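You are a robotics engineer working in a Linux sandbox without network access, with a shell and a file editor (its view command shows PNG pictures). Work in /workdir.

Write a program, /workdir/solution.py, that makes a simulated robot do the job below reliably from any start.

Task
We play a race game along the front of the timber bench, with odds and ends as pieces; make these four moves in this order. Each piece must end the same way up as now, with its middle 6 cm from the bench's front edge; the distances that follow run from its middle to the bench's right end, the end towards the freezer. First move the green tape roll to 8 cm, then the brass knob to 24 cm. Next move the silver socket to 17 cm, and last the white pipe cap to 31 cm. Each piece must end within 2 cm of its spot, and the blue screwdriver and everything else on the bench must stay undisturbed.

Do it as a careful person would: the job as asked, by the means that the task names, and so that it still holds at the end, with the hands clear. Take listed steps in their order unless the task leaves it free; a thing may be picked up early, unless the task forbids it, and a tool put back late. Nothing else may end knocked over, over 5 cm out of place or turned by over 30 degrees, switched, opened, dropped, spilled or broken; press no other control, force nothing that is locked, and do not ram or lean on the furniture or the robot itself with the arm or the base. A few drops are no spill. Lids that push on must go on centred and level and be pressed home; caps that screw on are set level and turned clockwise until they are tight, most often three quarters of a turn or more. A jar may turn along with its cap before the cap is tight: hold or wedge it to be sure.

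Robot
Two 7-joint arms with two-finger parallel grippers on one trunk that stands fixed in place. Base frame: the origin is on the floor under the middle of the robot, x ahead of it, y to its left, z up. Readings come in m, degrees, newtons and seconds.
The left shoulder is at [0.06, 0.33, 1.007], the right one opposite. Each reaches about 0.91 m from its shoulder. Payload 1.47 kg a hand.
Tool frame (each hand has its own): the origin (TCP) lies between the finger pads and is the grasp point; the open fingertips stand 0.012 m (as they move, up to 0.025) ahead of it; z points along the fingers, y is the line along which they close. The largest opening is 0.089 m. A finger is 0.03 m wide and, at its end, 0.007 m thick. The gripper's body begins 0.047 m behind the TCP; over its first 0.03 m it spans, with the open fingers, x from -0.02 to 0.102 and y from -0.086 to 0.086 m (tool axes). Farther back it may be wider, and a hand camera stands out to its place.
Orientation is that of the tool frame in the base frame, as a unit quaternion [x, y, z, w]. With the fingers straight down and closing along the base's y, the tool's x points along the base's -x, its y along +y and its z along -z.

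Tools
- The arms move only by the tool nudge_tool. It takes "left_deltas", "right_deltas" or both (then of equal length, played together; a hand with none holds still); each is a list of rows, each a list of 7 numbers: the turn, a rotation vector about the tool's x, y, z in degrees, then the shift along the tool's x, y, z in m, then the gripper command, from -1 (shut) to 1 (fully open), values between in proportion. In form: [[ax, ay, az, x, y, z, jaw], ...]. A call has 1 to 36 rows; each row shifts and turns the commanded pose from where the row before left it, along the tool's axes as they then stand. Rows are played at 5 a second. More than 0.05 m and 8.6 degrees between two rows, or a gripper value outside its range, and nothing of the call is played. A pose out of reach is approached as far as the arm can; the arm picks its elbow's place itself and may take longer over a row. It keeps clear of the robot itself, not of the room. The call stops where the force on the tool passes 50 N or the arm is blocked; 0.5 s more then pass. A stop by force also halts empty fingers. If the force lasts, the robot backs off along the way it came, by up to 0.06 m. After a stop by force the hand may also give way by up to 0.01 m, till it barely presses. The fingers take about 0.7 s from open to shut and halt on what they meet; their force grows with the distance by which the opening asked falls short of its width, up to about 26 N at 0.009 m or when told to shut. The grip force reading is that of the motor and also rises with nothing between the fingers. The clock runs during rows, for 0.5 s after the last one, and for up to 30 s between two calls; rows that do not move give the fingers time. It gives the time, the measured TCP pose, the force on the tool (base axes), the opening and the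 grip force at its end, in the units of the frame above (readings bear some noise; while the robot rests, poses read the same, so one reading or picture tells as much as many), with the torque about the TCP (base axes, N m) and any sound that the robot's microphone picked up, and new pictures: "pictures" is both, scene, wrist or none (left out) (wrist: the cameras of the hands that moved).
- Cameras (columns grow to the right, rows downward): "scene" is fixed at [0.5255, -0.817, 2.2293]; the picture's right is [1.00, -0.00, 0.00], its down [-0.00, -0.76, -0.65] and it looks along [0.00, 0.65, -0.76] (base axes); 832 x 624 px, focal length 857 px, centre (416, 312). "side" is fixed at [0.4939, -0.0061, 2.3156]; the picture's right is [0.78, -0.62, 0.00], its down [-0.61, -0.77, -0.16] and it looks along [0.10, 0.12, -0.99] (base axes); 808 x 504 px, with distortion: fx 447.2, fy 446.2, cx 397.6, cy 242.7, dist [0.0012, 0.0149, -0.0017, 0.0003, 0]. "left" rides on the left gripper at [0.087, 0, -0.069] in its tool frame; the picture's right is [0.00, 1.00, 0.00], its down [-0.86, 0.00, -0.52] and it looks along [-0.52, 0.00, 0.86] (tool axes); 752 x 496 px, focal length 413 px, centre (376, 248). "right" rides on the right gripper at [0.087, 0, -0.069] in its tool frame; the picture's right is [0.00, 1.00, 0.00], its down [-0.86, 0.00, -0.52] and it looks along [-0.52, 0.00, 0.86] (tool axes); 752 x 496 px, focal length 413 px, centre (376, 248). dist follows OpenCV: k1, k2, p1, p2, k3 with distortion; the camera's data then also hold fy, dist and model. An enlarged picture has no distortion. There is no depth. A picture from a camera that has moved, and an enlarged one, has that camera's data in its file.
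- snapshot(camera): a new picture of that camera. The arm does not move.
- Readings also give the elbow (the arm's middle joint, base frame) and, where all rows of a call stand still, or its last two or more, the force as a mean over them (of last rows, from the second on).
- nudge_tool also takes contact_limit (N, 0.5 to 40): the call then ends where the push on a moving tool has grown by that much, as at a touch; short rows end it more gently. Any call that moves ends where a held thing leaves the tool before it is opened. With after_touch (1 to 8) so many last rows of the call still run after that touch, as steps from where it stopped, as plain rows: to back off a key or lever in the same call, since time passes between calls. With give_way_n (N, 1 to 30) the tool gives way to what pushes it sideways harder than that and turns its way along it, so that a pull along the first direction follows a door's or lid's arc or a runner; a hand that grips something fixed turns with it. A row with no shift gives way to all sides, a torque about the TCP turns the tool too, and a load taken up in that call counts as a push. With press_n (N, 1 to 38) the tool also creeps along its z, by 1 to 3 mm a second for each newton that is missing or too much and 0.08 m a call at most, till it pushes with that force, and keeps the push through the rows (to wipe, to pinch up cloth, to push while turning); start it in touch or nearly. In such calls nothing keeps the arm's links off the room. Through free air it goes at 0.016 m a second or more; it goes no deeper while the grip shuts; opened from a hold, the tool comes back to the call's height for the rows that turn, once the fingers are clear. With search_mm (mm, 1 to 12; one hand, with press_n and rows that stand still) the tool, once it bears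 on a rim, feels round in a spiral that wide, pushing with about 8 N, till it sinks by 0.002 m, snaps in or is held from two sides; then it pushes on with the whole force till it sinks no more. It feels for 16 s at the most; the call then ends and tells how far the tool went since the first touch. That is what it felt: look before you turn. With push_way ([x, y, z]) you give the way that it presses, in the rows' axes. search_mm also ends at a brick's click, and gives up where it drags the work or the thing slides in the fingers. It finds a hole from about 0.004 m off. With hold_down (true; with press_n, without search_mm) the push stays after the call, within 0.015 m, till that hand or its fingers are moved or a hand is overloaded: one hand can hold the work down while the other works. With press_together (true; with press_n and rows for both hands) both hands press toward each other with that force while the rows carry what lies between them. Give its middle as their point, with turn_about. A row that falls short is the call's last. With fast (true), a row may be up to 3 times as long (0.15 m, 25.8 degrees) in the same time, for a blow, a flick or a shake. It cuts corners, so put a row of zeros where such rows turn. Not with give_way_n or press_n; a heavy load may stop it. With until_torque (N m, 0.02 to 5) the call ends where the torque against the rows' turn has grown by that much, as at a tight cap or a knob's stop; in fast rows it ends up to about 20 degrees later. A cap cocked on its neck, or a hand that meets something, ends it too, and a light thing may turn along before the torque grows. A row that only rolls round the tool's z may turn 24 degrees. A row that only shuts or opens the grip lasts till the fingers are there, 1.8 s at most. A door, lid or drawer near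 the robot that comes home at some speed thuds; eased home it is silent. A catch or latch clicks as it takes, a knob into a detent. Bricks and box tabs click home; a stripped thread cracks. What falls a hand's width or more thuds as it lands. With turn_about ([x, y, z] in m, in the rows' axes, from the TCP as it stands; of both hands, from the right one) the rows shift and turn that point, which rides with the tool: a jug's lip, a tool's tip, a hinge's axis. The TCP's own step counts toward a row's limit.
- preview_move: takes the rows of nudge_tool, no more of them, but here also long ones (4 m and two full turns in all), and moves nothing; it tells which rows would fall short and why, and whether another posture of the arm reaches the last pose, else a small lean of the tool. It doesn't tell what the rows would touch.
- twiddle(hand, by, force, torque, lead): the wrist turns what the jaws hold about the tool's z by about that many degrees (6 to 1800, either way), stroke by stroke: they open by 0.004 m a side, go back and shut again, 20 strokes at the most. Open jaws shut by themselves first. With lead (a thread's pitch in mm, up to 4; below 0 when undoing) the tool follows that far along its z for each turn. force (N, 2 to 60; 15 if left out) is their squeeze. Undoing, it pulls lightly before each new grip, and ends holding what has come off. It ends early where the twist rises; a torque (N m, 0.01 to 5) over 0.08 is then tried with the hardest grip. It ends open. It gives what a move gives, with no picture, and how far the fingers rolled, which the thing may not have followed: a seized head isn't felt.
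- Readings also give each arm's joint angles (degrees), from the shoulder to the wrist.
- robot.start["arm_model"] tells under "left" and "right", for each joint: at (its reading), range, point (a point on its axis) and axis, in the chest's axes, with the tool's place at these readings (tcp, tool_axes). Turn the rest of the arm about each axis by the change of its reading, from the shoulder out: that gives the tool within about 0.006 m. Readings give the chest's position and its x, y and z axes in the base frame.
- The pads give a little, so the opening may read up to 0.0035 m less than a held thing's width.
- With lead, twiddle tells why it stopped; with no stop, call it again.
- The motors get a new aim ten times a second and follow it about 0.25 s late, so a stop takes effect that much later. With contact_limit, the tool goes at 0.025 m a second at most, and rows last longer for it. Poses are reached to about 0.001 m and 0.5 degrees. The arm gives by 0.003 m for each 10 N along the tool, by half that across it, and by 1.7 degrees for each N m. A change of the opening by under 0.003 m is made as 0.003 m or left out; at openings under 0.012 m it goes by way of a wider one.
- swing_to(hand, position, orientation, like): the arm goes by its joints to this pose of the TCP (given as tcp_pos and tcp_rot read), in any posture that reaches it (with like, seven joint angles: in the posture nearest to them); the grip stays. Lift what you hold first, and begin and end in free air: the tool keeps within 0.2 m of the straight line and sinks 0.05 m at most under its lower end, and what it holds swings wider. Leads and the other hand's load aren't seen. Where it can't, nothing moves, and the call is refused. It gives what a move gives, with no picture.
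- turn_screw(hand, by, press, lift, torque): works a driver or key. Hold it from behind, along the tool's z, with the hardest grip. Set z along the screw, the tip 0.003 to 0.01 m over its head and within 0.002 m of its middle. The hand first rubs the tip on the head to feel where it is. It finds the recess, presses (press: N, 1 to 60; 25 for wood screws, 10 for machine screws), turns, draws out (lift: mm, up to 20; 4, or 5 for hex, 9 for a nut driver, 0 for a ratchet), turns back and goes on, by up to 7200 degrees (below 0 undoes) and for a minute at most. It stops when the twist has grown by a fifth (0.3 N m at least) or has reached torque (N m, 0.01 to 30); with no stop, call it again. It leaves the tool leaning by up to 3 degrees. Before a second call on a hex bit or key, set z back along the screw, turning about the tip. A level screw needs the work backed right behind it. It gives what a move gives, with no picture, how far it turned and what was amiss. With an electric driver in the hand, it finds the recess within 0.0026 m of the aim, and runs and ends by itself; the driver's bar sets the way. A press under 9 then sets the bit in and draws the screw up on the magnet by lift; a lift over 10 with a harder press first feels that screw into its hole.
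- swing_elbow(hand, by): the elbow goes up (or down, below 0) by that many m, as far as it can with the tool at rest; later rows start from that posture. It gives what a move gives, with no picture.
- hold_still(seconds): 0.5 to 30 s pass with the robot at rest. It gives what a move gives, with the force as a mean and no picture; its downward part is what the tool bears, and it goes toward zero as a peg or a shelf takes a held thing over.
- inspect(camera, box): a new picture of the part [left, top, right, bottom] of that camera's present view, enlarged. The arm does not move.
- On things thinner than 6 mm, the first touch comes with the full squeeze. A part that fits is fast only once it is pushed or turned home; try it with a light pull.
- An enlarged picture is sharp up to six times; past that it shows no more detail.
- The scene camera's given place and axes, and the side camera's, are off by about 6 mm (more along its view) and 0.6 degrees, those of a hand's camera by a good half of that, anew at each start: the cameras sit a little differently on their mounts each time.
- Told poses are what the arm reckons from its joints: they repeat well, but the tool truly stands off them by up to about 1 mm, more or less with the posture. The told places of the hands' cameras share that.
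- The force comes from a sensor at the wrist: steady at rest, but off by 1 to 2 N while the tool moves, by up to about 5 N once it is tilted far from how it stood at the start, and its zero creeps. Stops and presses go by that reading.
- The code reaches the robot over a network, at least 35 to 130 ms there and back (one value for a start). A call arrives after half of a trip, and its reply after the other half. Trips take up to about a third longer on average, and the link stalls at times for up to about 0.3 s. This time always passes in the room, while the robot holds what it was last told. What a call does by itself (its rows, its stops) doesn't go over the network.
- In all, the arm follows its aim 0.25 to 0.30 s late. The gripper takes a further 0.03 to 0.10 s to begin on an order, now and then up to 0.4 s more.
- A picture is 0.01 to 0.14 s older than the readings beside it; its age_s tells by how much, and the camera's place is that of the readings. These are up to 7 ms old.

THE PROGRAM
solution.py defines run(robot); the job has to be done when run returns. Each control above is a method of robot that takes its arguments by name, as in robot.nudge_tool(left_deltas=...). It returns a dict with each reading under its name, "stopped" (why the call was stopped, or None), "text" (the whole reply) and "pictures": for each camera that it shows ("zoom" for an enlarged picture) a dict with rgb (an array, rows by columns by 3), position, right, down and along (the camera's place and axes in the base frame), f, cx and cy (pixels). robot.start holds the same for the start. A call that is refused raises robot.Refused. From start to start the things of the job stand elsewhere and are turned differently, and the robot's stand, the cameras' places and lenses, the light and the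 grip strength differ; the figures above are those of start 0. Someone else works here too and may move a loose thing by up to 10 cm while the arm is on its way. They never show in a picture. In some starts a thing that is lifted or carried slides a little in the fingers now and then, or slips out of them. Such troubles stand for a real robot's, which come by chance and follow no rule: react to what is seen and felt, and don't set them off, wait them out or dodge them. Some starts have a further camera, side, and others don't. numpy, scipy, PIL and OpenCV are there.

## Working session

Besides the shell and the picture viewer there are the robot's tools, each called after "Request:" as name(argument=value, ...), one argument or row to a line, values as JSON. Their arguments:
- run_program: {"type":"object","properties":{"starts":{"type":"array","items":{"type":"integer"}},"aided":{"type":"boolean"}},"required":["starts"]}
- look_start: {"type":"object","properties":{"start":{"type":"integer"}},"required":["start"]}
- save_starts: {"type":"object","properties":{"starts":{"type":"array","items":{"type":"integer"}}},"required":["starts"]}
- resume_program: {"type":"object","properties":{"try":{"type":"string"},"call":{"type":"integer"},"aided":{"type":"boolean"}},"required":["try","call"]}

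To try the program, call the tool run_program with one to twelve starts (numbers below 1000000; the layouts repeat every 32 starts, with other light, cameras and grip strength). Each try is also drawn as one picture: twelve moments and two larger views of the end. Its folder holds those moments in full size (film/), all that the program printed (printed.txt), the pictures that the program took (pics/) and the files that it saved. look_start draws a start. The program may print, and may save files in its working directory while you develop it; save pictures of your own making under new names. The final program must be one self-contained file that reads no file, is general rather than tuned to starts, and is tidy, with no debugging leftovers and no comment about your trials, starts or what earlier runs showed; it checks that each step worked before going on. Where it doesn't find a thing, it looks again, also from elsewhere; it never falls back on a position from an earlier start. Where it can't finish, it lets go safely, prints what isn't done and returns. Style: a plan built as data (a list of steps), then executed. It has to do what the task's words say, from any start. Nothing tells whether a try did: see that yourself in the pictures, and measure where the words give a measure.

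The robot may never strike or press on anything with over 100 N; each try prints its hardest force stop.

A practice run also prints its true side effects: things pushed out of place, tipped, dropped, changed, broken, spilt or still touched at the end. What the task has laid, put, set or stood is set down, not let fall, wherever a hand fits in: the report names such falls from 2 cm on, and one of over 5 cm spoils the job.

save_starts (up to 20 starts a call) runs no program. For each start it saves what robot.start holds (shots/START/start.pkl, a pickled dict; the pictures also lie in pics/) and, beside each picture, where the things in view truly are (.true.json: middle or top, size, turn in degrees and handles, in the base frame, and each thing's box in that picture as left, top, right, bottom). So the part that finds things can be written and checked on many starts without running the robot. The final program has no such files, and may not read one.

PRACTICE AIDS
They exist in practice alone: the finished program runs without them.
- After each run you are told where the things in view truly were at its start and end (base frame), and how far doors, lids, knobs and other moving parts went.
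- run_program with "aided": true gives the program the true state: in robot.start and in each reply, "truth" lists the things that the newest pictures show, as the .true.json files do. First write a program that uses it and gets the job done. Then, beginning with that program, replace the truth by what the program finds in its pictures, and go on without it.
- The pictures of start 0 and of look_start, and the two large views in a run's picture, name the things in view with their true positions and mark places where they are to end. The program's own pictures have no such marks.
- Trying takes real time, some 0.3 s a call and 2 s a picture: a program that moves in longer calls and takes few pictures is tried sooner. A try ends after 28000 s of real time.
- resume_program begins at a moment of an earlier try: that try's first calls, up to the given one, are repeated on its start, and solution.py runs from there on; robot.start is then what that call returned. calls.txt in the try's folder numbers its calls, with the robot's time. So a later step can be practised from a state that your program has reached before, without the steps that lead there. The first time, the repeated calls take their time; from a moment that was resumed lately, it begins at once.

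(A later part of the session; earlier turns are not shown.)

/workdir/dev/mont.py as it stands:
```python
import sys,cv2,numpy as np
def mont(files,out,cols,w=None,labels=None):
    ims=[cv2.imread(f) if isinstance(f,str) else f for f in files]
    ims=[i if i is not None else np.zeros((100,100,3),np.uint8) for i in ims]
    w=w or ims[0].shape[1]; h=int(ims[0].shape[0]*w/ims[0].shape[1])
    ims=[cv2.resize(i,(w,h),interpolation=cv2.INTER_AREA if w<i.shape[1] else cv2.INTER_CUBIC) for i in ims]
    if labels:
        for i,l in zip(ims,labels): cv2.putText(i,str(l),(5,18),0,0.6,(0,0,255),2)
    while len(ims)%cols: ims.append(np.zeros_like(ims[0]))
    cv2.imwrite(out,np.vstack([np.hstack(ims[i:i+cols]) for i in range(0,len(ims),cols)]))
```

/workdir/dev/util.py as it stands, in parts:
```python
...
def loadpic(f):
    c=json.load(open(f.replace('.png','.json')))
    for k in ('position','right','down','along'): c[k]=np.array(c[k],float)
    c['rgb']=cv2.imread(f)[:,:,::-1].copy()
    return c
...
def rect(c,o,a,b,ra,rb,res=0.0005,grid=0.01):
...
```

```bash
cd /workdir/dev; cat > truth.py <<'E'
import pickle,json,glob,numpy as np
C=pickle.load(open('/workdir/dev/coarse.pkl','rb'))
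def bench(s):
    s%=32
    yaw,u,v=C[s]
    if s+32 in C: yaw,u,v=(np.array(C[s])+C[s+32])/2
    yaw=np.radians(round(np.degrees(yaw)/45)*45);u=round((u-0.53)/0.05)*0.05+0.53;v=round((v+0.34)/0.05)*0.05-0.34
    if s==27:u=0.63
    if s==26:v=-0.39
    if s==31:v=-0.39
    return yaw,u,v
def tob(s,p):
    yaw,u,v=bench(s);c,sn=np.cos(yaw),np.sin(yaw)
    return np.array([c*p[0]+sn*p[1]-u,-sn*p[0]+c*p[1]-v])
NAMES={'tape roll':'tape','cabinet knob':'knob','socket':'socket','pipe cap':'cap','screwdriver':'driver'}
def things(s):
    T={}
    for t in json.load(open(f'/workdir/shots/{s%32}/pics/000_scene.true.json'))['things']+[t for f in glob.glob(f'/workdir/shots/{s%32}/pics/*.true.json') for t in json.load(open(f))['things']]:
        if t['name'] in NAMES and NAMES[t['name']] not in T:
            T[NAMES[t['name']]]=np.r_[tob(s,t['centre']),t['yaw']-np.degrees(bench(s)[0])]
    return T
GOAL={'tape':0.08,'knob':0.24,'socket':0.17,'cap':0.31};RAD={'tape':0.04,'knob':0.016,'socket':0.017,'cap':0.016}
if __name__=='__main__':
    for s in range(32):
        T=things(s);b=bench(s);o=list(GOAL);w=[]
        for i,n in enumerate(o):
            for m in o[i+1:]:
                g=np.hypot(*(T[m][:2]-[0.06,GOAL[n]]))-RAD[n]-RAD[m]
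                if g<0.025:w.append(f'{n} goal/{m} gap {g*1000:.0f}')
            d=np.hypot(*(T[n][:2]-[0.06,GOAL[n]]))
            if d<0.06:w.append(f'{n} is {d*1000:.0f} from goal')
        print(s,f'{np.degrees(b[0]):.0f} {b[1]:.2f} {b[2]:.2f} |',' '.join(f'{n[0]}:{t[0]:.3f},{t[1]:.3f}' for n,t in T.items()),f"{T['driver'][2]:.0f}",w)
E
python3 truth.py
```

```text
0 0 0.58 -0.34 | t:0.075,0.242 k:0.021,0.430 s:0.116,0.350 c:0.104,0.709 d:0.041,0.589 88 []
1 0 0.58 -0.34 | t:0.040,0.276 k:0.015,0.408 s:0.087,0.582 c:0.114,0.395 d:0.024,0.646 86 []
2 0 0.63 -0.39 | t:0.063,0.295 k:0.095,0.184 s:0.020,0.486 c:0.108,0.634 d:0.035,0.634 81 []
3 0 0.53 -0.44 | t:0.085,0.328 k:0.040,0.507 s:0.107,0.520 c:0.100,0.578 d:0.050,0.654 -90 []
4 0 0.63 -0.39 | t:0.042,0.340 k:0.052,0.425 s:0.103,0.571 c:0.106,0.660 d:0.050,0.636 -90 []
5 0 0.58 -0.44 | t:0.096,0.311 k:0.028,0.419 s:0.088,0.423 c:0.121,0.658 d:0.050,0.652 -90 []
6 0 0.58 -0.39 | t:0.106,0.235 k:0.112,0.317 s:0.097,0.431 c:0.029,0.567 d:0.109,0.707 101 []
7 45 0.58 -0.34 | t:0.100,0.254 k:0.014,0.435 s:0.081,0.506 c:0.109,0.417 d:0.050,0.652 -90 []
8 0 0.58 -0.39 | t:0.087,0.266 k:0.034,0.423 s:0.107,0.467 c:0.065,0.522 d:0.050,0.658 -90 []
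9 0 0.58 -0.34 | t:0.088,0.290 k:0.029,0.397 s:0.117,0.509 c:0.103,0.720 d:0.041,0.671 -88 []
10 0 0.58 -0.39 | t:0.066,0.249 k:0.096,0.157 s:0.101,0.596 c:0.074,0.460 d:0.020,0.624 -95 []
11 0 0.63 -0.44 | t:0.084,0.269 k:0.015,0.406 s:0.102,0.423 c:0.114,0.521 d:0.050,0.625 -90 []
12 45 0.58 -0.34 | t:0.037,0.258 k:0.049,0.167 s:0.028,0.604 c:0.019,0.409 d:0.079,0.571 -90 []
13 0 0.63 -0.34 | t:0.044,0.342 k:0.083,0.424 s:0.018,0.423 c:0.080,0.568 d:0.022,0.575 83 []
14 0 0.53 -0.39 | t:0.057,0.229 k:0.028,0.340 s:0.088,0.549 c:0.076,0.606 d:0.018,0.570 -90 []
15 0 0.63 -0.34 | t:0.043,0.228 k:0.095,0.340 s:0.102,0.415 c:0.102,0.501 d:0.050,0.620 -90 []
16 0 0.53 -0.34 | t:0.085,0.285 k:0.018,0.396 s:0.041,0.483 c:0.113,0.687 d:0.031,0.637 85 []
17 0 0.63 -0.39 | t:0.065,0.221 k:0.045,0.396 s:0.104,0.389 c:0.102,0.653 d:0.040,0.661 -95 []
18 0 0.58 -0.39 | t:0.099,0.249 k:0.067,0.352 s:0.083,0.474 c:0.113,0.612 d:0.050,0.627 -90 []
19 0 0.53 -0.44 | t:0.040,0.266 k:0.036,0.446 s:0.105,0.459 c:0.098,0.516 d:0.055,0.687 -127 []
20 0 0.53 -0.39 | t:0.087,0.255 k:0.051,0.377 s:0.120,0.350 c:0.034,0.435 d:0.054,0.589 107 []
21 0 0.58 -0.39 | t:0.045,0.164 k:0.038,0.347 s:0.029,0.616 c:0.111,0.342 d:0.085,0.570 -90 []
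22 0 0.58 -0.34 | t:0.088,0.249 k:0.082,0.348 s:0.048,0.467 c:0.108,0.580 d:0.050,0.632 -90 []
23 0 0.53 -0.39 | t:0.097,0.300 k:0.110,0.400 s:0.085,0.496 c:0.049,0.409 d:0.050,0.651 -90 []
24 0 0.58 -0.34 | t:0.050,0.267 k:0.089,0.373 s:0.069,0.482 c:0.118,0.603 d:0.050,0.663 -90 []
25 0 0.53 -0.34 | t:0.088,0.219 k:0.030,0.385 s:0.116,0.376 c:0.050,0.477 d:0.042,0.657 -86 []
26 45 0.58 -0.39 | t:0.075,0.332 k:0.036,0.439 s:0.017,0.550 c:0.112,0.479 d:0.022,0.683 83 []
27 0 0.63 -0.44 | t:0.080,0.206 k:0.020,0.347 s:0.104,0.414 c:0.017,0.616 d:0.107,0.625 -82 []
28 0 0.58 -0.34 | t:0.057,0.205 k:0.060,0.317 s:0.112,0.405 c:0.038,0.394 d:0.111,0.687 -97 []
29 0 0.58 -0.39 | t:0.048,0.218 k:0.022,0.420 s:0.107,0.437 c:0.019,0.523 d:0.050,0.667 -90 []
30 0 0.58 -0.39 | t:0.109,0.309 k:0.034,0.408 s:0.034,0.299 c:0.077,0.469 d:0.064,0.659 -126 []
31 -45 0.63 -0.39 | t:0.071,0.256 k:0.045,0.400 s:0.032,0.500 c:0.110,0.771 d:0.050,0.650 -90 []
```

```bash
cd /workdir; cat > solution.py <<'E'
import numpy as np, pickle
from scipy.spatial.transform import Rotation as Rot
def run(robot):
    def sw(h,p,z,x):
        z=np.array(z,float);z/=np.linalg.norm(z);x=np.array(x,float);x-=z*(x@z);x/=np.linalg.norm(x)
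        R=np.c_[x,np.cross(z,x),z]
        r=robot.swing_to(hand=h,position=list(p),orientation=list(Rot.from_matrix(R).as_quat()))
        print(r[h+'_tcp_pos'],r[h+'_tcp_rot'])
    sw('right',[0.35,-0.25,1.25],[0,0,-1],[0,-1,0]) if 0 else sw('right',[0.35,-0.25,1.25],[0,0,-1],[0,1,0])
    a=np.radians(31.2)
    sw('left',[0.35,0.0,1.26],[0,-np.cos(a),-np.sin(a)],[0,np.sin(a),-np.cos(a)])
    for j in (1,0.3,-0.25,-0.65):
        r=robot.nudge_tool(right_deltas=[[0,0,0,0,0,0,j]]*4,pictures='wrist');print(j,r['right_finger_gap'],r['right_gripper_force'])
        robot.inspect(camera='left',box=[226,130,526,328])
    for j in (-1,-0.8,-0.5,0,0.5,0.8,0.9):
        r=robot.nudge_tool(right_deltas=[[0,0,0,0,0,0,j]]);print(j,r['right_finger_gap'],r['right_gripper_force'],r['clock'])
E
```

```text
(no output)
```

Request:
run_program(
  starts=[4],
)

```text
start 4: the program ran to its end; ended at 22 s after 17 calls; force stops 0; side effects: none; picture: runs/006_start4/film.png
truly, at the start (base frame, m): tape roll middle [0.672, -0.05, 1.08], turned -177.0 degrees; cabinet knob middle [0.682, 0.035, 1.083], turned -180.0 degrees; socket middle [0.733, 0.181, 1.085], turned 61.0 degrees; pipe cap middle [0.736, 0.27, 1.081], turned 167.0 degrees; screwdriver middle [0.68, 0.246, 1.085], turned -90.0 degrees
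truly, at the end (base frame, m): tape roll middle [0.672, -0.05, 1.08], turned -177.0 degrees; cabinet knob middle [0.682, 0.035, 1.083], turned -180.0 degrees; socket middle [0.733, 0.181, 1.085], turned 61.0 degrees; pipe cap middle [0.736, 0.27, 1.081], turned 167.0 degrees; screwdriver middle [0.68, 0.246, 1.085], turned -90.0 degrees
[0.3505, -0.2502, 1.2498] [0.707, 0.707, -0.001, -0.001]
[0.3503, -0.0, 1.2595] [0.616, 0.616, -0.346, 0.348]
1 0.0888 0.1
0.3 0.0579 0.1
-0.25 0.0327 0.0
-0.65 0.0159 0.1
-1 0.0 22.6 15.7
-0.8 0.0099 0.0 16.7
-0.5 0.0219 0.1 17.8
0 0.0447 0.0 19.0
0.5 0.0669 0.0 20.0
0.8 0.0801 0.1 21.0
0.9 0.0849 0.2 22.1
```

```bash
cd /workdir/dev; python3 -c "
from util import *
from mont import *
z=sorted(glob.glob('../runs/006_start4/pics/*zoom.png'));r=sorted(glob.glob('../runs/006_start4/pics/*right.png'))[1:]
ims=[rect(loadpic(f),[0.3505,-0.2502+0.01,1.2498],[1,0,0],[0,0,-1],(-0.1,0.1),(-0.11,0.04),0.00022) for f in z]
mont(ims,'../viz/a.png',2)
mont(r,'../viz/b.png',4,w=400)
"
```

```text
(no output)
```

View /workdir/viz/a.png

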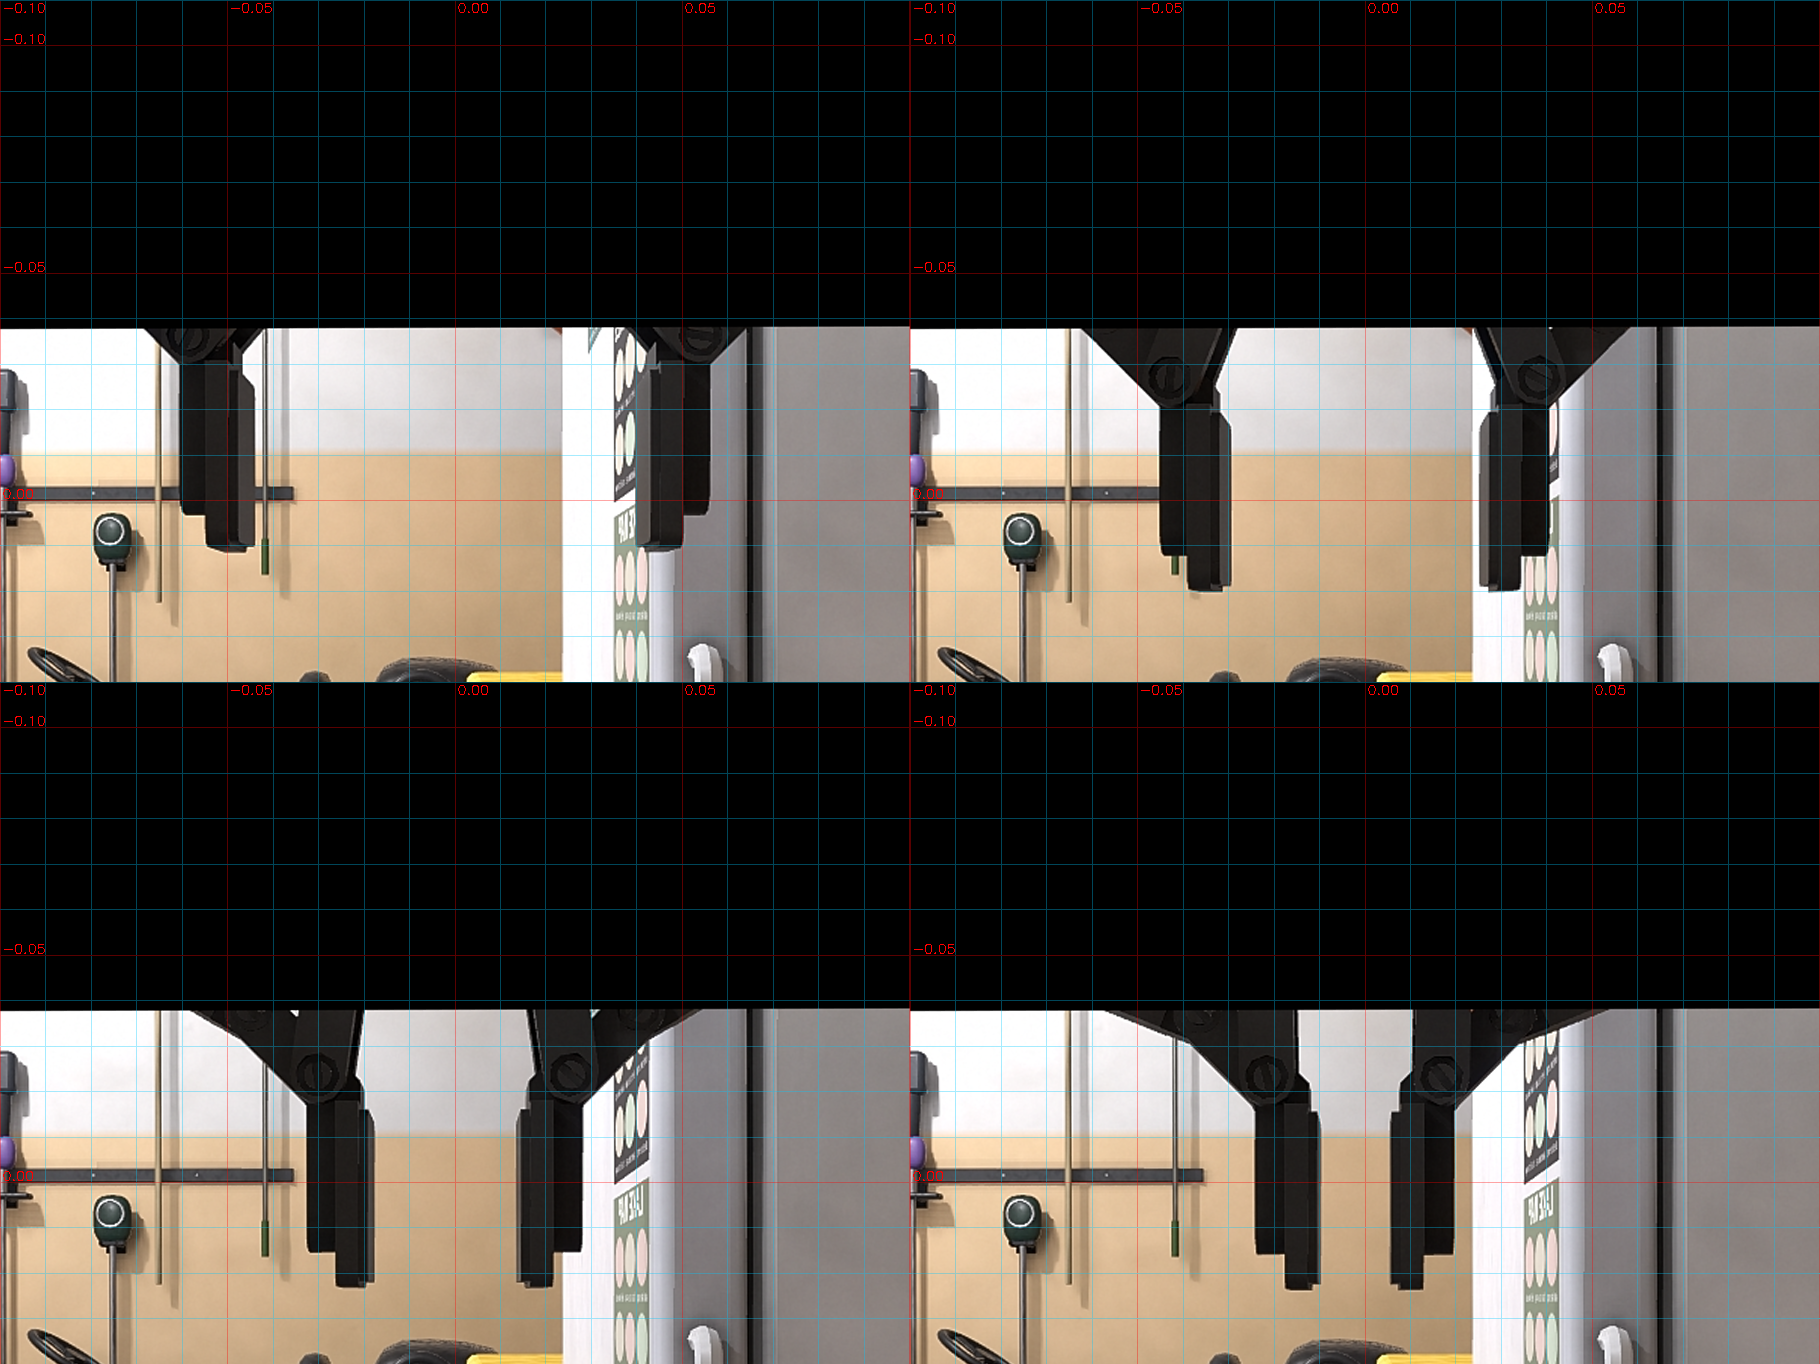

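View /workdir/viz/b.png

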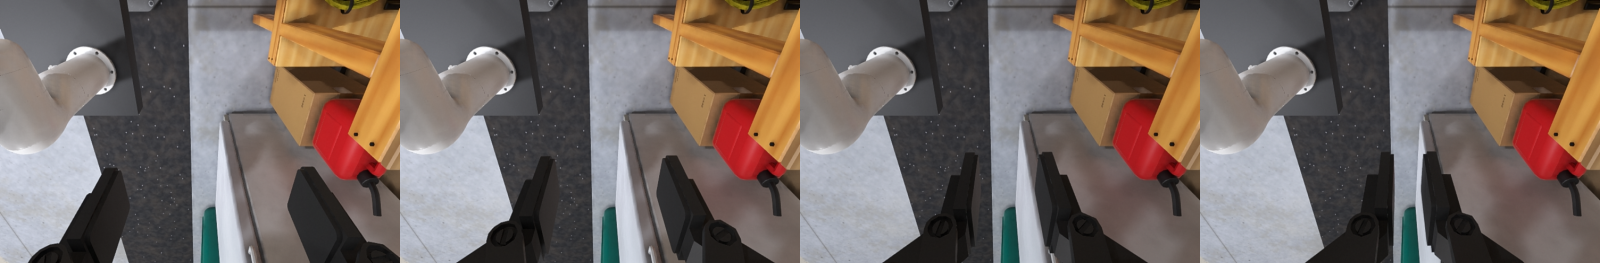

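```bash
cd /workdir/dev; cat > plan.py <<'E'
import itertools
from dataclasses import dataclass
import numpy as np
from scipy.spatial.transform import Rotation

BENCH_TOP = 1.07
CHEST = ((0.155, 0.45), (0.122, 0.778), (0.0, 0.45))
HANDLES = [((0.119, 0.14), (0.145, 0.755), (h - 0.007, h + 0.007)) for h in (0.103, 0.193, 0.273, 0.333, 0.391)]
SLAB = ((0.0, 0.56), (0.0, 1.6), (-0.101, 0.0))

@dataclass(frozen=True)
class Shape:
    radius: float
    height: float
    grip_width: float
    grip_height: float

SHAPES = {
    "tape roll": Shape(0.040, 0.019, 0.080, 0.003),
    "knob": Shape(0.016, 0.027, 0.018, 0.014),
    "socket": Shape(0.017, 0.030, 0.034, 0.004),
    "pipe cap": Shape(0.016, 0.022, 0.032, 0.003),
}
FULL_GAP = 0.089

class Frame:
    def __init__(self, yaw, u, v):
        self.numbers = np.array([yaw, u, v])
        c, s = np.cos(yaw), np.sin(yaw)
        self.axes = np.array([[c, -s, 0], [s, c, 0], [0, 0, 1]])
        self.origin = self.axes @ [u, v, BENCH_TOP]
    def to_base(self, p): return np.asarray(p) @ self.axes.T + self.origin
    def from_base(self, p): return (np.asarray(p) - self.origin) @ self.axes

def tool_axes(poses):
    poses = np.asarray(poses, float)
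    lean, yaw = np.radians(poses[..., 3]), np.radians(poses[..., 4])
    cl, sl, cy, sy = np.cos(lean), np.sin(lean), np.cos(yaw), np.sin(yaw)
    return np.stack([np.stack([-cl * cy, -sy, sl * cy], -1), np.stack([-cl * sy, cy, sl * sy], -1), np.stack([-sl, 0 * sl, -cl], -1)], -2)

def tip_length(gap):
    return np.sqrt(0.055 ** 2 - (gap / 2 - 0.009) ** 2) - 0.030

def box_skin(box, step):
    axes = [np.linspace(lo, hi, int(np.ceil(abs(hi - lo) / step)) + 1) for lo, hi in box]
    pts = np.stack(np.meshgrid(*axes, indexing="ij"), -1)
    skin = np.ones(pts.shape[:3], bool)
    skin[1:-1, 1:-1, 1:-1] = False
    return pts[skin]

def hand_points(gap):
    g, tip = gap / 2, tip_length(gap)
    finger = np.vstack([
        box_skin(((-0.015, 0.015), (g, g + 0.007), (tip - 0.041, tip)), 0.008),
        box_skin(((-0.010, 0.010), (g + 0.007, g + 0.015), (tip - 0.045, tip - 0.008)), 0.010),
        box_skin(((-0.013, 0.013), (g, g + 0.028), (tip - 0.060, tip - 0.046)), 0.014),
        box_skin(((-0.010, 0.010), (g + 0.02, 0.066 + g * 0.45), (-0.10, tip - 0.062)), 0.02)])
    body = np.vstack([
        box_skin(((-0.024, 0.028), (-0.05, 0.05), (-0.10, -0.048)), 0.015),
        box_skin(((-0.038, 0.038), (-0.045, 0.045), (-0.30, -0.11)), 0.025),
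        box_skin(((-0.058, -0.03), (-0.025, 0.025), (-0.124, -0.082)), 0.012),
        [(x, y, z) for x, z in ((0.098, -0.066), (0.112, -0.088), (0.074, -0.078), (0.086, -0.072), (0.105, -0.077), (0.05, -0.108)) for y in (-0.016, 0, 0.016)]])
    return np.vstack([finger, finger * [1, -1, 1], body])

def box_distance(pts, box):
    box = np.array(box)
    d = np.maximum(box[:, 0] - pts, pts - box[:, 1])
    return np.linalg.norm(np.maximum(d, 0), axis=-1) + np.minimum(d.max(-1), 0)

def lump_distance(pts, lump):
    a, b, radius, height = lump
    along = np.asarray(b) - a
    rel = pts[..., :2] - a
    t = np.clip(rel @ along / max(along @ along, 1e-9), 0, 1)
    side, top = np.linalg.norm(rel - t[..., None] * along, axis=-1) - radius, pts[..., 2] - height
    return np.hypot(np.maximum(side, 0), np.maximum(top, 0)) + np.minimum(np.maximum(side, top), 0)

def clearance(poses, gap, lumps, detail=False):
    poses = np.asarray(poses, float)
    local = hand_points(gap)
    pts = local @ np.swapaxes(tool_axes(poses), -1, -2) + poses[..., None, :3]
    d = [box_distance(pts, b).min(-1) for b in (CHEST, *HANDLES[:3])]
    d.append(box_distance(pts[..., local[:, 2] < -0.045, :], SLAB).min(-1))
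    d += [lump_distance(pts, l).min(-1) for l in lumps]
    return np.array(d) if detail else np.min(d, 0)

SHOULDER = {"left": (0.06, 0.33, 1.007), "right": (0.06, -0.33, 1.007)}
def arm_need(hand, frame, poses):
    poses = np.asarray(poses, float)
    d = np.einsum("...i,...ij->...j", frame.from_base(SHOULDER[hand]) - poses[..., :3], tool_axes(poses))
    reach = np.hypot(np.hypot(d[..., 0], d[..., 1]) - 0.076, d[..., 2] + 0.247)
    twist = np.degrees(np.arctan2(d[..., 1] * (1 if hand == "left" else -1), d[..., 0]))
    return reach, twist

def strain(hand, frame, poses):
    reach, twist = arm_need(hand, frame, poses)
    cost = (np.maximum(reach - 0.59, 0) / 0.02) ** 2 + (np.maximum(14 - twist, 0) / 10) ** 2
    return np.where((reach > 0.643) | (twist < -25), np.inf, cost)

def grip_pose(shape, at, lean, yaw):
    lean, yaw = np.broadcast_arrays(np.asarray(lean, float), np.asarray(yaw, float))
    pose = np.stack(np.broadcast_arrays(at[0], at[1], shape.grip_height, lean, yaw), -1)
    back = 0.009 * np.cos(np.radians(2 * lean))
    pose[..., 0] -= back * np.cos(np.radians(yaw))
    pose[..., 1] -= back * np.sin(np.radians(yaw))
    pose[..., :3] -= tool_axes(pose) @ [0.015, 0, tip_length(shape.grip_width)]
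    return pose

def drawn_back(poses, rise):
    poses = np.array(poses, float)
    z = tool_axes(poses)[..., 2]
    poses[..., :3] += z * (rise / z[..., 2:])
    return poses

LEANS = np.arange(15, 51, 5); YAWS = np.array([-60,-50,-40,-30,-22,-15,-10,-5,0,5,10,15,22,30,40,50,60])
def grip_costs(shape, at, lumps, frame, gap):
    poses = grip_pose(shape, at, LEANS[:, None], YAWS[None])
    way = np.stack([drawn_back(poses, r) for r in (0, 0.02, 0.045)])
    room = clearance(way, gap, lumps).min(0)
    cost = np.where(room < 0.002, np.inf, (np.maximum(0.012 - room, 0) / 0.004) ** 2) + (poses[..., 4] / 60) ** 2 + ((poses[..., 3] - 25) / 20) ** 2
    return poses, room, {h: cost + strain(h, frame, way).max(0) for h in SHOULDER}
E
cat > t_plan.py <<'E'
from plan import *
import truth,time
N={'tape':'tape roll','knob':'knob','socket':'socket','cap':'pipe cap'}
for s in range(32):
    T=truth.things(s);F=Frame(*truth.bench(s));d=T['driver'];a=np.array([np.cos(np.radians(d[2])),np.sin(np.radians(d[2]))])
    fixed=[(d[:2]-0.085*a,d[:2]-0.015*a,0.016,0.03),(d[:2],d[:2]+0.1*a,0.004,0.018),(np.array([0.03,0.79]),np.array([0.03,0.9]),0.004,0.018),(np.array([0.13,0.86]),np.array([0.13,0.92]),0.035,0.11)]
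    P={n:T[n][:2] for n in N};out=[]
    for n in N:
        sh=SHAPES[N[n]];L=fixed+[(P[m],P[m],SHAPES[N[m]].radius,SHAPES[N[m]].height) for m in N if m!=n]
        gap=min(FULL_GAP,sh.grip_width+0.014);g=np.array([0.06,truth.GOAL[n]])
        p1,r1,c1=grip_costs(sh,P[n],L,F,gap);p2,r2,c2=grip_costs(sh,g,L,F,gap)
        best=min((c1[h][i].min()+c2[h][i].min(),h,i) for h in c1 for i in range(len(LEANS)))
        c,h,i=best;j=c1[h][i].argmin();k=c2[h][i].argmin()
        if c>7:
            c_,h,i=min((c1[h][i].min(),h,i) for h in c1 for i in range(len(LEANS)));j=c1[h][i].argmin();a1=arm_need(h,F,p1[i,j])
            out.append(f'{n[0]}:RELAY({c:.0f}) {h[0]} c{c_:.1f} t{LEANS[i]} y{YAWS[j]} room{r1[i,j]*1000:.0f} r{a1[0]:.3f} w{a1[1]:.0f}')
        else:
            a1=arm_need(h,F,p1[i,j]);a2=arm_need(h,F,p2[i,k])
            out.append(f'{n[0]}:{h[0]} c{c:.1f} t{LEANS[i]} y{YAWS[j]}/{YAWS[k]} m{r1[i,j]*1000:.0f}/{r2[i,k]*1000:.0f} w{min(a1[1],a2[1]):.0f}')
        P[n]=g
    print(s,' | '.join(out))
E
time python3 t_plan.py
```

```text
0 t:r c0.0 t25 y0/-10 m28/54 w17 | k:r c0.2 t30 y10/0 m27/63 w23 | s:r c0.5 t35 y0/0 m18/11 w17 | c:l c0.2 t30 y15/0 m14/16 w12
1 t:r c0.0 t25 y0/-10 m48/54 w17 | k:r c0.1 t25 y15/0 m57/54 w22 | s:l c1.5 t40 y5/-30 m18/12 w13 | c:l c0.1 t30 y0/0 m16/16 w25
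2 t:r c0.1 t25 y0/-10 m39/33 w12 | k:r c0.1 t25 y-5/0 m21/54 w16 | s:r c1.4 t35 y5/-15 m9/12 w27 | c:l c1.0 t35 y5/-22 m22/14 w12
3 t:r c0.1 t25 y0/-15 m19/50 w12 | k:r c0.0 t25 y5/0 m17/54 w14 | s:r c4.3 t35 y22/-15 m4/12 w15 | c:l c0.2 t30 y0/-15 m26/14 w20
4 t:r c0.3 t25 y15/-10 m12/54 w10 | k:r c0.5 t35 y5/0 m66/66 w17 | s:RELAY(7) l c0.1 t30 y0 room25 r0.569 w13 | c:l c1.1 t35 y5/-22 m13/14 w11
5 t:r c0.1 t25 y0/-15 m13/50 w12 | k:r c0.0 t25 y0/-5 m24/52 w18 | s:r c0.2 t30 y0/-10 m34/11 w17 | c:l c0.8 t35 y0/-22 m13/14 w11
6 t:r c1.8 t25 y-5/-10 m7/54 w12 | k:r c0.1 t30 y0/0 m14/63 w18 | s:r c0.5 t30 y15/-10 m19/11 w17 | c:l c0.2 t30 y0/-15 m64/14 w16
7 t:l c0.0 t25 y0/0 m11/55 w34 | k:l c0.0 t25 y0/0 m50/54 w16 | s:l c0.1 t25 y10/0 m15/11 w14 | c:l c0.0 t25 y0/0 m15/16 w15
8 t:r c0.1 t25 y0/-10 m18/54 w12 | k:r c0.0 t25 y10/0 m42/54 w18 | s:r c0.9 t35 y22/-15 m11/12 w12 | c:l c3.6 t30 y-15/-15 m6/14 w4
9 t:r c0.0 t25 y0/-10 m17/54 w17 | k:r c0.1 t25 y15/0 m75/54 w21 | s:l c1.5 t40 y0/-30 m18/12 w13 | c:l c0.3 t30 y15/0 m15/16 w11
10 t:r c0.5 t25 y0/-22 m21/9 w18 | k:r c0.0 t25 y-5/0 m15/54 w14 | s:l c3.2 t45 y0/-30 m16/11 w14 | c:l c0.2 t30 y0/-15 m44/14 w22
11 t:r c0.1 t25 y0/-15 m20/50 w13 | k:r c0.0 t25 y0/-5 m49/52 w17 | s:r c0.7 t35 y10/-15 m23/12 w17 | c:l c2.1 t45 y0/-22 m12/15 w18
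12 t:l c0.0 t25 y0/0 m15/12 w38 | k:l c0.0 t25 y0/0 m19/54 w38 | s:l c2.7 t25 y15/0 m8/11 w2 | c:l c0.0 t25 y0/0 m47/16 w20
13 t:r c0.8 t35 y-15/-5 m13/48 w13 | k:l c1.4 t40 y0/-22 m28/56 w14 | s:r c0.4 t30 y22/0 m11/11 w14 | c:l c0.5 t35 y5/-5 m21/16 w15
14 t:r c0.1 t25 y0/-10 m31/54 w12 | k:r c0.0 t25 y0/0 m77/54 w19 | s:r c4.0 t40 y30/0 m6/11 w13 | c:l c0.1 t25 y5/-10 m19/15 w17
15 t:r c0.0 t25 y0/-10 m50/54 w17 | k:r c0.8 t35 y15/0 m24/66 w13 | s:r c2.3 t45 y15/0 m15/11 w17 | c:l c0.5 t35 y0/-5 m28/16 w16
16 t:r c0.0 t25 y0/-5 m19/55 w13 | k:r c0.0 t25 y0/0 m40/54 w24 | s:r c0.2 t30 y15/0 m17/11 w18 | c:l c0.5 t30 y10/0 m11/16 w9
17 t:r c0.1 t25 y0/-10 m37/54 w12 | k:r c0.2 t30 y10/0 m19/63 w17 | s:r c1.0 t35 y15/-15 m18/12 w12 | c:l c1.0 t35 y10/-22 m14/14 w12
18 t:r c0.1 t25 y0/-10 m12/54 w12 | k:r c0.0 t25 y0/0 m49/54 w18 | s:r c0.6 t35 y15/-15 m19/12 w22 | c:l c0.2 t30 y5/-15 m14/14 w16
19 t:r c0.1 t25 y0/-15 m55/50 w12 | k:r c0.0 t25 y0/0 m31/54 w14 | s:r c3.9 t35 y-22/-15 m5/12 w23 | c:r c0.2 t30 y10/0 m22/16 w22
20 t:r c0.1 t25 y0/-10 m18/54 w12 | k:r c0.0 t25 y0/0 m14/54 w19 | s:r c0.2 t30 y0/0 m11/11 w12 | c:r c0.0 t25 y0/0 m31/16 w26
21 t:r c0.1 t25 y-5/-10 m54/54 w12 | k:r c0.0 t25 y0/0 m37/54 w18 | s:r c2.9 t45 y22/0 m10/11 w13 | c:r c0.1 t30 y0/0 m18/16 w25
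22 t:r c0.0 t25 y0/-10 m17/54 w17 | k:r c0.1 t30 y5/0 m40/63 w23 | s:r c0.6 t35 y15/0 m22/11 w17 | c:l c0.1 t25 y5/-15 m13/14 w14
23 t:r c0.1 t25 y0/-10 m12/54 w12 | k:r c0.1 t30 y0/0 m16/63 w19 | s:r c0.3 t30 y15/0 m22/11 w12 | c:r c0.0 t25 y0/0 m58/16 w26
24 t:r c0.0 t25 y0/-10 m38/54 w17 | k:r c0.3 t30 y15/0 m24/63 w17 | s:r c1.3 t40 y22/0 m40/11 w18 | c:l c0.4 t30 y5/0 m10/16 w12
25 t:r c0.0 t25 y0/-5 m17/55 w13 | k:r c0.0 t25 y0/0 m47/54 w24 | s:r c0.2 t30 y0/0 m14/11 w18 | c:l c0.0 t25 y0/0 m38/16 w21
26 t:l c0.0 t25 y0/0 m28/55 w33 | k:l c0.0 t25 y0/0 m41/54 w22 | s:l c5.8 t25 y60/0 m3/11 w48 | c:l c0.0 t25 y0/0 m14/16 w14
27 t:r c0.1 t25 y-5/-15 m21/50 w13 | k:r c0.0 t25 y0/-5 m60/52 w17 | s:r c0.6 t35 y10/-15 m21/12 w16 | c:r c1.8 t40 y30/0 m51/16 w13
28 t:r c0.0 t25 y0/-10 m37/54 w17 | k:r c0.0 t25 y0/0 m33/54 w22 | s:r c0.9 t35 y15/0 m12/11 w17 | c:r c0.1 t25 y15/0 m63/16 w20
29 t:r c0.1 t25 y0/-10 m53/54 w12 | k:r c0.0 t25 y0/0 m47/54 w18 | s:r c0.6 t35 y10/-15 m19/12 w23 | c:l c0.2 t30 y0/-15 m13/14 w21
30 t:r c0.2 t30 y0/-10 m12/51 w13 | k:r c0.0 t25 y5/0 m28/16 w18 | s:r c0.2 t25 y-10/-5 m11/11 w16 | c:l c0.2 t30 y0/-15 m43/14 w22
31 t:r c0.3 t25 y-5/-30 m30/32 w13 | k:r c0.0 t25 y0/-10 m45/51 w15 | s:r c0.3 t25 y10/-30 m11/11 w26 | c:r c1.3 t40 y22/0 m14/16 w17
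real	0m55.324s
user	0m47.087s
sys	0m8.344s
```

```bash
cd /workdir/dev; cat > aided_tail.py <<'E'

import cv2, pickle
from scipy import ndimage
from scipy.optimize import minimize
WOOD,DARK,LIGHT=1,2,3
BOXES=[(WOOD,(0,0.56),(0,1.6),(-0.69,-0.595)),(WOOD,*SLAB),(DARK,*CHEST)]+[(LIGHT,*h) for h in HANDLES]
CORN=np.array([list(itertools.product(*b[1:])) for b in BOXES],float)
def project(pic,pts):
    d=pts-pic['position']
    depth=np.maximum(d@pic['along'],1e-3)
    return pic['cx']-0.5+pic['f']*(d@pic['right'])/depth, pic['cy']-0.5+pic['f']*(d@pic['down'])/depth
def classes(pic):
    small=cv2.resize(pic['rgb'].astype(np.float32),None,fx=1/4,fy=1/4,interpolation=cv2.INTER_AREA)
    L=np.log(small+8)
    warm=L[...,0]-L[...,2]; warm-=np.percentile(warm,20)
    hue=L[...,0]-2*L[...,1]+L[...,2]
    lum=L.mean(2); lum-=np.percentile(lum,90)
    wood=(warm>0.35)&(np.abs(hue)<0.6)&(lum>-1.4)
    return np.where(wood,0,np.where(lum<-0.85,1,2))
def paint(pose,pic,shape):
    x,y=project(pic,Frame(*pose).to_base(CORN))
    P=(np.clip((np.stack([x,y],-1)+0.5)/4-0.5,-2000,2000)*8).astype(np.int32)
    lab=np.zeros(shape,np.uint8)
    for b,p in zip(BOXES,P): cv2.fillConvexPoly(lab,cv2.convexHull(p),b[0],shift=3)
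    return lab
W=np.array([[0,0,0],[1,-0.5,-1.5],[-2,1,-0.7],[-2,-1,2]],np.float32)
def fit(pics):
    C=[(p,classes(p)) for p in pics]
    def sc(pose): return sum(W.ravel()[paint(pose,p,c.shape)*3+c].sum() for p,c in C)/1000
    g=list(itertools.product(np.radians(np.arange(-90,91,15)),np.arange(0.35,0.81,0.075),np.arange(-0.9,0.11,0.2)))
    g.sort(key=lambda x:-sc(x));res=[]
    for x in g[:4]:
        x=np.array(x)
        for k in (1,0.3):
            r=minimize(lambda x:-float(sc(x)),x,method='Nelder-Mead',options=dict(initial_simplex=np.vstack([x,x+k*np.diag([0.1,0.04,0.08])]),xatol=2e-3,fatol=0.02));x=r.x
        res.append((-r.fun,*r.x))
    return max(res)[1:]

def carry_path(shape,p0,p1,a,b,lumps):
    n=max(2,int(np.ceil(abs(b[1]-a[1])/0.012))+1)
    us=np.arange(0.02,0.125,0.01);lifts=np.array([0.015,0.024,0.033,0.042])
    vs=np.linspace(a[1],b[1],n);yaws=np.linspace(p0[4],p1[4],n)
    V,U,H=np.meshgrid(vs,us,lifts,indexing='ij')
    poses=grip_pose(shape,(U,V),p0[3]+0*U,yaws[:,None,None]+0*U);poses[...,2]+=H
    room=np.stack([clearance(p,shape.grip_width,lumps) for p in poses])
    foot=np.stack([U,V,H],-1);over=np.zeros(U.shape)
    for l in lumps:
        fat=(l[0],l[1],l[2]+shape.radius,l[3])
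        room=np.minimum(room,lump_distance(foot,fat))
        over=np.maximum(over,lump_distance(foot*[1,1,0],fat)<0.008)
    room=np.minimum(room,CHEST[0][0]-shape.radius-U)
    cost=H*0.6+(np.maximum(0.014-room,0)/0.004)**3*0.01+over*0.05+np.maximum(0.06-U,0)**2*20
    step=np.linalg.norm(np.stack(np.meshgrid([-.012,0,.012],[-.01,0,.01],[-.009,0,.009],indexing='ij'),-1),axis=-1)
    total=np.full(U.shape,1e6);end=(n-1,np.abs(us-b[0]).argmin(),0);total[end]=0
    for _ in range(3*n+30):
        total=np.minimum(total,ndimage.grey_erosion(total,structure=-step,mode='constant',cval=1e6)+cost)
    cell=(0,np.abs(us-a[0]).argmin(),0);cells=[cell];pad=np.pad(total,1,constant_values=1e6)
    while cell!=end:
        near=pad[cell[0]:cell[0]+3,cell[1]:cell[1]+3,cell[2]:cell[2]+3]+step;near[1,1,1]=1e6
        cell=tuple(int(x) for x in np.add(cell,np.unravel_index(near.argmin(),near.shape))-1);cells.append(cell)
    idx=tuple(np.array(cells).T);path=poses[idx]
    path[0]=p0+[0,0,lifts[0],0,0];path[-1]=p1+[0,0,lifts[0],0,0]
    path[1:-1]=(path[:-2]+2*path[1:-1]+path[2:])/4
    print('   carry: lift max',H[idx].max(),'room',round(room[idx].min(),4),'over',over[idx].sum(),'u',U[idx].min(),U[idx].max())
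    return path

TN={'tape roll':'tape roll','cabinet knob':'knob','socket':'socket','pipe cap':'pipe cap'}
class Job:
    def __init__(s,robot):
        s.robot=robot;s.r=robot.start;s.log=[];s.P={};s.driver=None
        s.gap={'left':FULL_GAP,'right':FULL_GAP}
        yaw,u,v=fit([robot.start['pictures'][k] for k in ('scene','left','right')])
        yaw=np.radians(round(np.degrees(yaw)/45)*45);u=round((u-0.525)/0.05)*0.05+0.53;v=round((v+0.34)/0.05)*0.05-0.34
        s.F=Frame(yaw,u,v);print('bench',np.degrees(yaw),u,v);s.note(robot.start,'start',None)
    def note(s,r,tag,hand):
        for t in r.get('truth',[]) or []:
            if t['name'] in TN: s.P[TN[t['name']]]=s.F.from_base(t['centre'])[:2]
            elif t['name']=='screwdriver' and 0.3<s.F.from_base(t['centre'])[1]<0.8: s.driver=(s.F.from_base(t['centre'])[:2],np.radians(t['yaw'])-s.F.numbers[0])
        if r.get('pictures'):
            pics={k:{**p,'rgb':cv2.imencode('.png',p['rgb'])[1]} for k,p in r['pictures'].items() if k!='side'}
            s.log.append(dict(tag=tag,hand=hand,frame=s.F.numbers,r={**{k:v for k,v in r.items() if k!='pictures'},'pictures':pics}))
    def lumps(s,but):
        c,y=s.driver;a=np.array([np.cos(y),np.sin(y)])
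        L=[(c-0.085*a,c-0.015*a,0.016,0.03),(c,c+0.097*a,0.003,0.018),(np.array([0.03,0.79]),np.array([0.03,0.9]),0.004,0.018),(np.array([0.13,0.86]),np.array([0.13,0.92]),0.035,0.11)]
        return L+[(p,p,SHAPES[m].radius,SHAPES[m].height) for m,p in s.P.items() if m!=but]
    def pose(s,h):
        R=s.F.axes.T@Rotation.from_quat(s.r[h+'_tcp_rot']).as_matrix()
        return np.r_[s.F.from_base(s.r[h+'_tcp_pos']),np.degrees(np.arctan2(-R[2,0],-R[2,2])),np.degrees(np.arctan2(-R[0,1],R[1,1]))]
    def rows(s,h,path,step,turn):
        way=[s.pose(h)]
        for p in path:
            d=p-way[-1];n=max(1,int(np.ceil(max(np.linalg.norm(d[:3])/step,np.linalg.norm(d[3:])/turn))))
            way+=list(np.linspace(way[-1],p,n+1)[1:])
        way=np.array(way);R=tool_axes(way);R[0]=s.F.axes.T@Rotation.from_quat(s.r[h+'_tcp_rot']).as_matrix()
        jaw=float(np.clip(2*s.gap[h]/FULL_GAP-1,-1,1))
        return [[*map(float,Rotation.from_matrix(R[i].T@R[i+1]).as_rotvec(degrees=True)),*map(float,(way[i+1,:3]-way[i,:3])@R[i]),jaw] for i in range(len(way)-1)]
    def go(s,h,path,step=0.04,turn=7.5,tag='',rest=0,**k):
        rows=s.rows(h,path,step,turn);rows+=[[0]*6+[rows[-1][6]]]*rest
        while rows:
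            s.r=s.robot.nudge_tool(**{h+'_deltas':rows[:36]},**k);rows=rows[36:]
            if s.r['stopped']: break
        e=s.pose(h)-path[-1];r=s.r
        extra={k:v for k,v in r.items() if not k.startswith(('left_','right_','chest','truth','text','pictures','stopped','clock')) and 'joints allow' not in k}
        print(f"{r['clock']:.0f} {h[0]} {tag} e",np.round(e[:3]*1000,1),np.round(e[3:],1),r['stopped'] or '','gap',r[h+'_finger_gap'],r[h+'_gripper_force'],'F',r[h+'_ft_force'],'j',np.round(r[h+'_joint angles']).astype(int),'elb',np.round(s.F.from_base(r[h+'_elbow']),2),extra or '')
        return r
    def grip(s,h,gap):
        s.gap[h]=gap;s.r=r=s.robot.nudge_tool(**{h+'_deltas':[[0]*6+[float(np.clip(2*gap/FULL_GAP-1,-1,1))]]})
        print('   grip',gap,r[h+'_finger_gap'],r[h+'_gripper_force'],r[h+'_ft_force'],r['stopped'])
    def look(s,h,tag):
        r=s.robot.snapshot(camera=h);s.note({**s.r,**r},tag,h)
    def trip(s,h,goal):
        def up(p): return np.array([min(p[0],0.03),p[1],max(p[2],0.10),p[3],p[4]])
        a=s.pose(h)
        return [p for p in (up(a),up(goal)) if np.abs(p-a).max()>1e-3 and np.abs(p-goal).max()>1e-3]+[goal]
    def park(s,h):
        side=1 if h=='left' else -1
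        goal=np.r_[s.F.from_base([0.30,0.36*side,1.25]),10,side*40-np.degrees(s.F.numbers[0])]
        if np.linalg.norm((s.pose(h)-goal)[:3])>0.02: s.go(h,s.trip(h,goal),tag='park')
    def use(s,h): s.park('left' if h=='right' else 'right')
    def view(s,v,h0,u0,hands,tag):
        poses=np.array([[u0+0.105*(np.cos(np.radians(y))-1)+(t-10)*0.0008,v+0.0*np.sin(np.radians(y)),h0,t,y] for t in (10,15,20,25,30) for y in YAWS])
        c,h,i=min((c.min(),h,c.argmin()) for h in hands for c in [strain(h,s.F,poses)+(poses[:,4]/40)**2+((poses[:,3]-10)/10)**2])
        s.use(h);s.gap[h]=FULL_GAP;s.go(h,s.trip(h,poses[i]),tag=f'{tag} {np.round(poses[i],2)} c{c:.1f}',rest=1);s.look(h,tag);return h
    def choose(s,n,g):
        sh=SHAPES[n];L=s.lumps(n);gap=min(FULL_GAP,sh.grip_width+0.014)
        p1,r1,c1=grip_costs(sh,s.P[n],L,s.F,gap);p2,r2,c2=grip_costs(sh,g,L,s.F,gap)
        c,h,i=min((c1[h][i].min()+c2[h][i].min(),h,i) for h in c1 for i in range(len(LEANS)))
        return c,h,p1[i,c1[h][i].argmin()],p2[i,c2[h][i].argmin()],gap
    def move(s,n,g):
        sh=SHAPES[n]
        for k in range(5):
            c,h,a,b,gap=s.choose(n,g)
            s.view(s.P[n][1],0.10,0.02,[h],'near')
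            c,h,a,b,gap=s.choose(n,g);at=s.P[n].copy();print(n,'at',at.round(3),'cost',round(c,1),h,a.round(3),b.round(3))
            s.use(h);s.gap[h]=gap;s.go(h,s.trip(h,drawn_back(a,0.045)),tag='hover',rest=1);s.look(h,'hover')
            if np.linalg.norm(s.P[n]-at)>0.003: print('MOVED');continue
            s.go(h,[a],step=0.005,tag='down',contact_limit=5);s.look(h,'down')
            s.grip(h,sh.grip_width-0.012 if sh.grip_width>0.024 else 0)
            path=carry_path(sh,a,b,at,g,s.lumps(n))
            r=s.go(h,path[:1],step=0.008,tag='lift');s.look(h,'held')
            if not r['stopped']: r=s.go(h,path[1:],step=0.02,tag='carry');s.look(h,'carried')
            if not r['stopped']: s.go(h,[b-[0,0,0.0005,0,0]],step=0.003,tag='set',contact_limit=4)
            s.grip(h,gap);s.go(h,[drawn_back(s.pose(h),0.045)],step=0.015,tag='back',rest=1);s.look(h,'back')
            s.view(s.pose(h)[1],0.10,0.02,[h],'check')
            print(n,'off by',(s.P[n]-g).round(4))
            if np.linalg.norm(s.P[n]-g)<0.008: return
def run(robot):
    np.set_printoptions(suppress=True,linewidth=200)
    j=Job(robot)
    try:
        j.view(0.12,0.16,-0.05,SHOULDER,'first')
        for v in (0.10,0.38,0.66): j.view(v,0.15,0.0,SHOULDER,'survey')
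        for n,v in (('tape roll',0.08),('knob',0.24),('socket',0.17),('pipe cap',0.31)): j.move(n,np.array([0.06,v]))
        j.view(0.2,0.15,0.0,SHOULDER,'final')
        j.park('left');j.park('right')
    finally: pickle.dump(j.log,open('log.pkl','wb'))
E
cat plan.py aided_tail.py > ../solution.py
```

```text
(no output)
```

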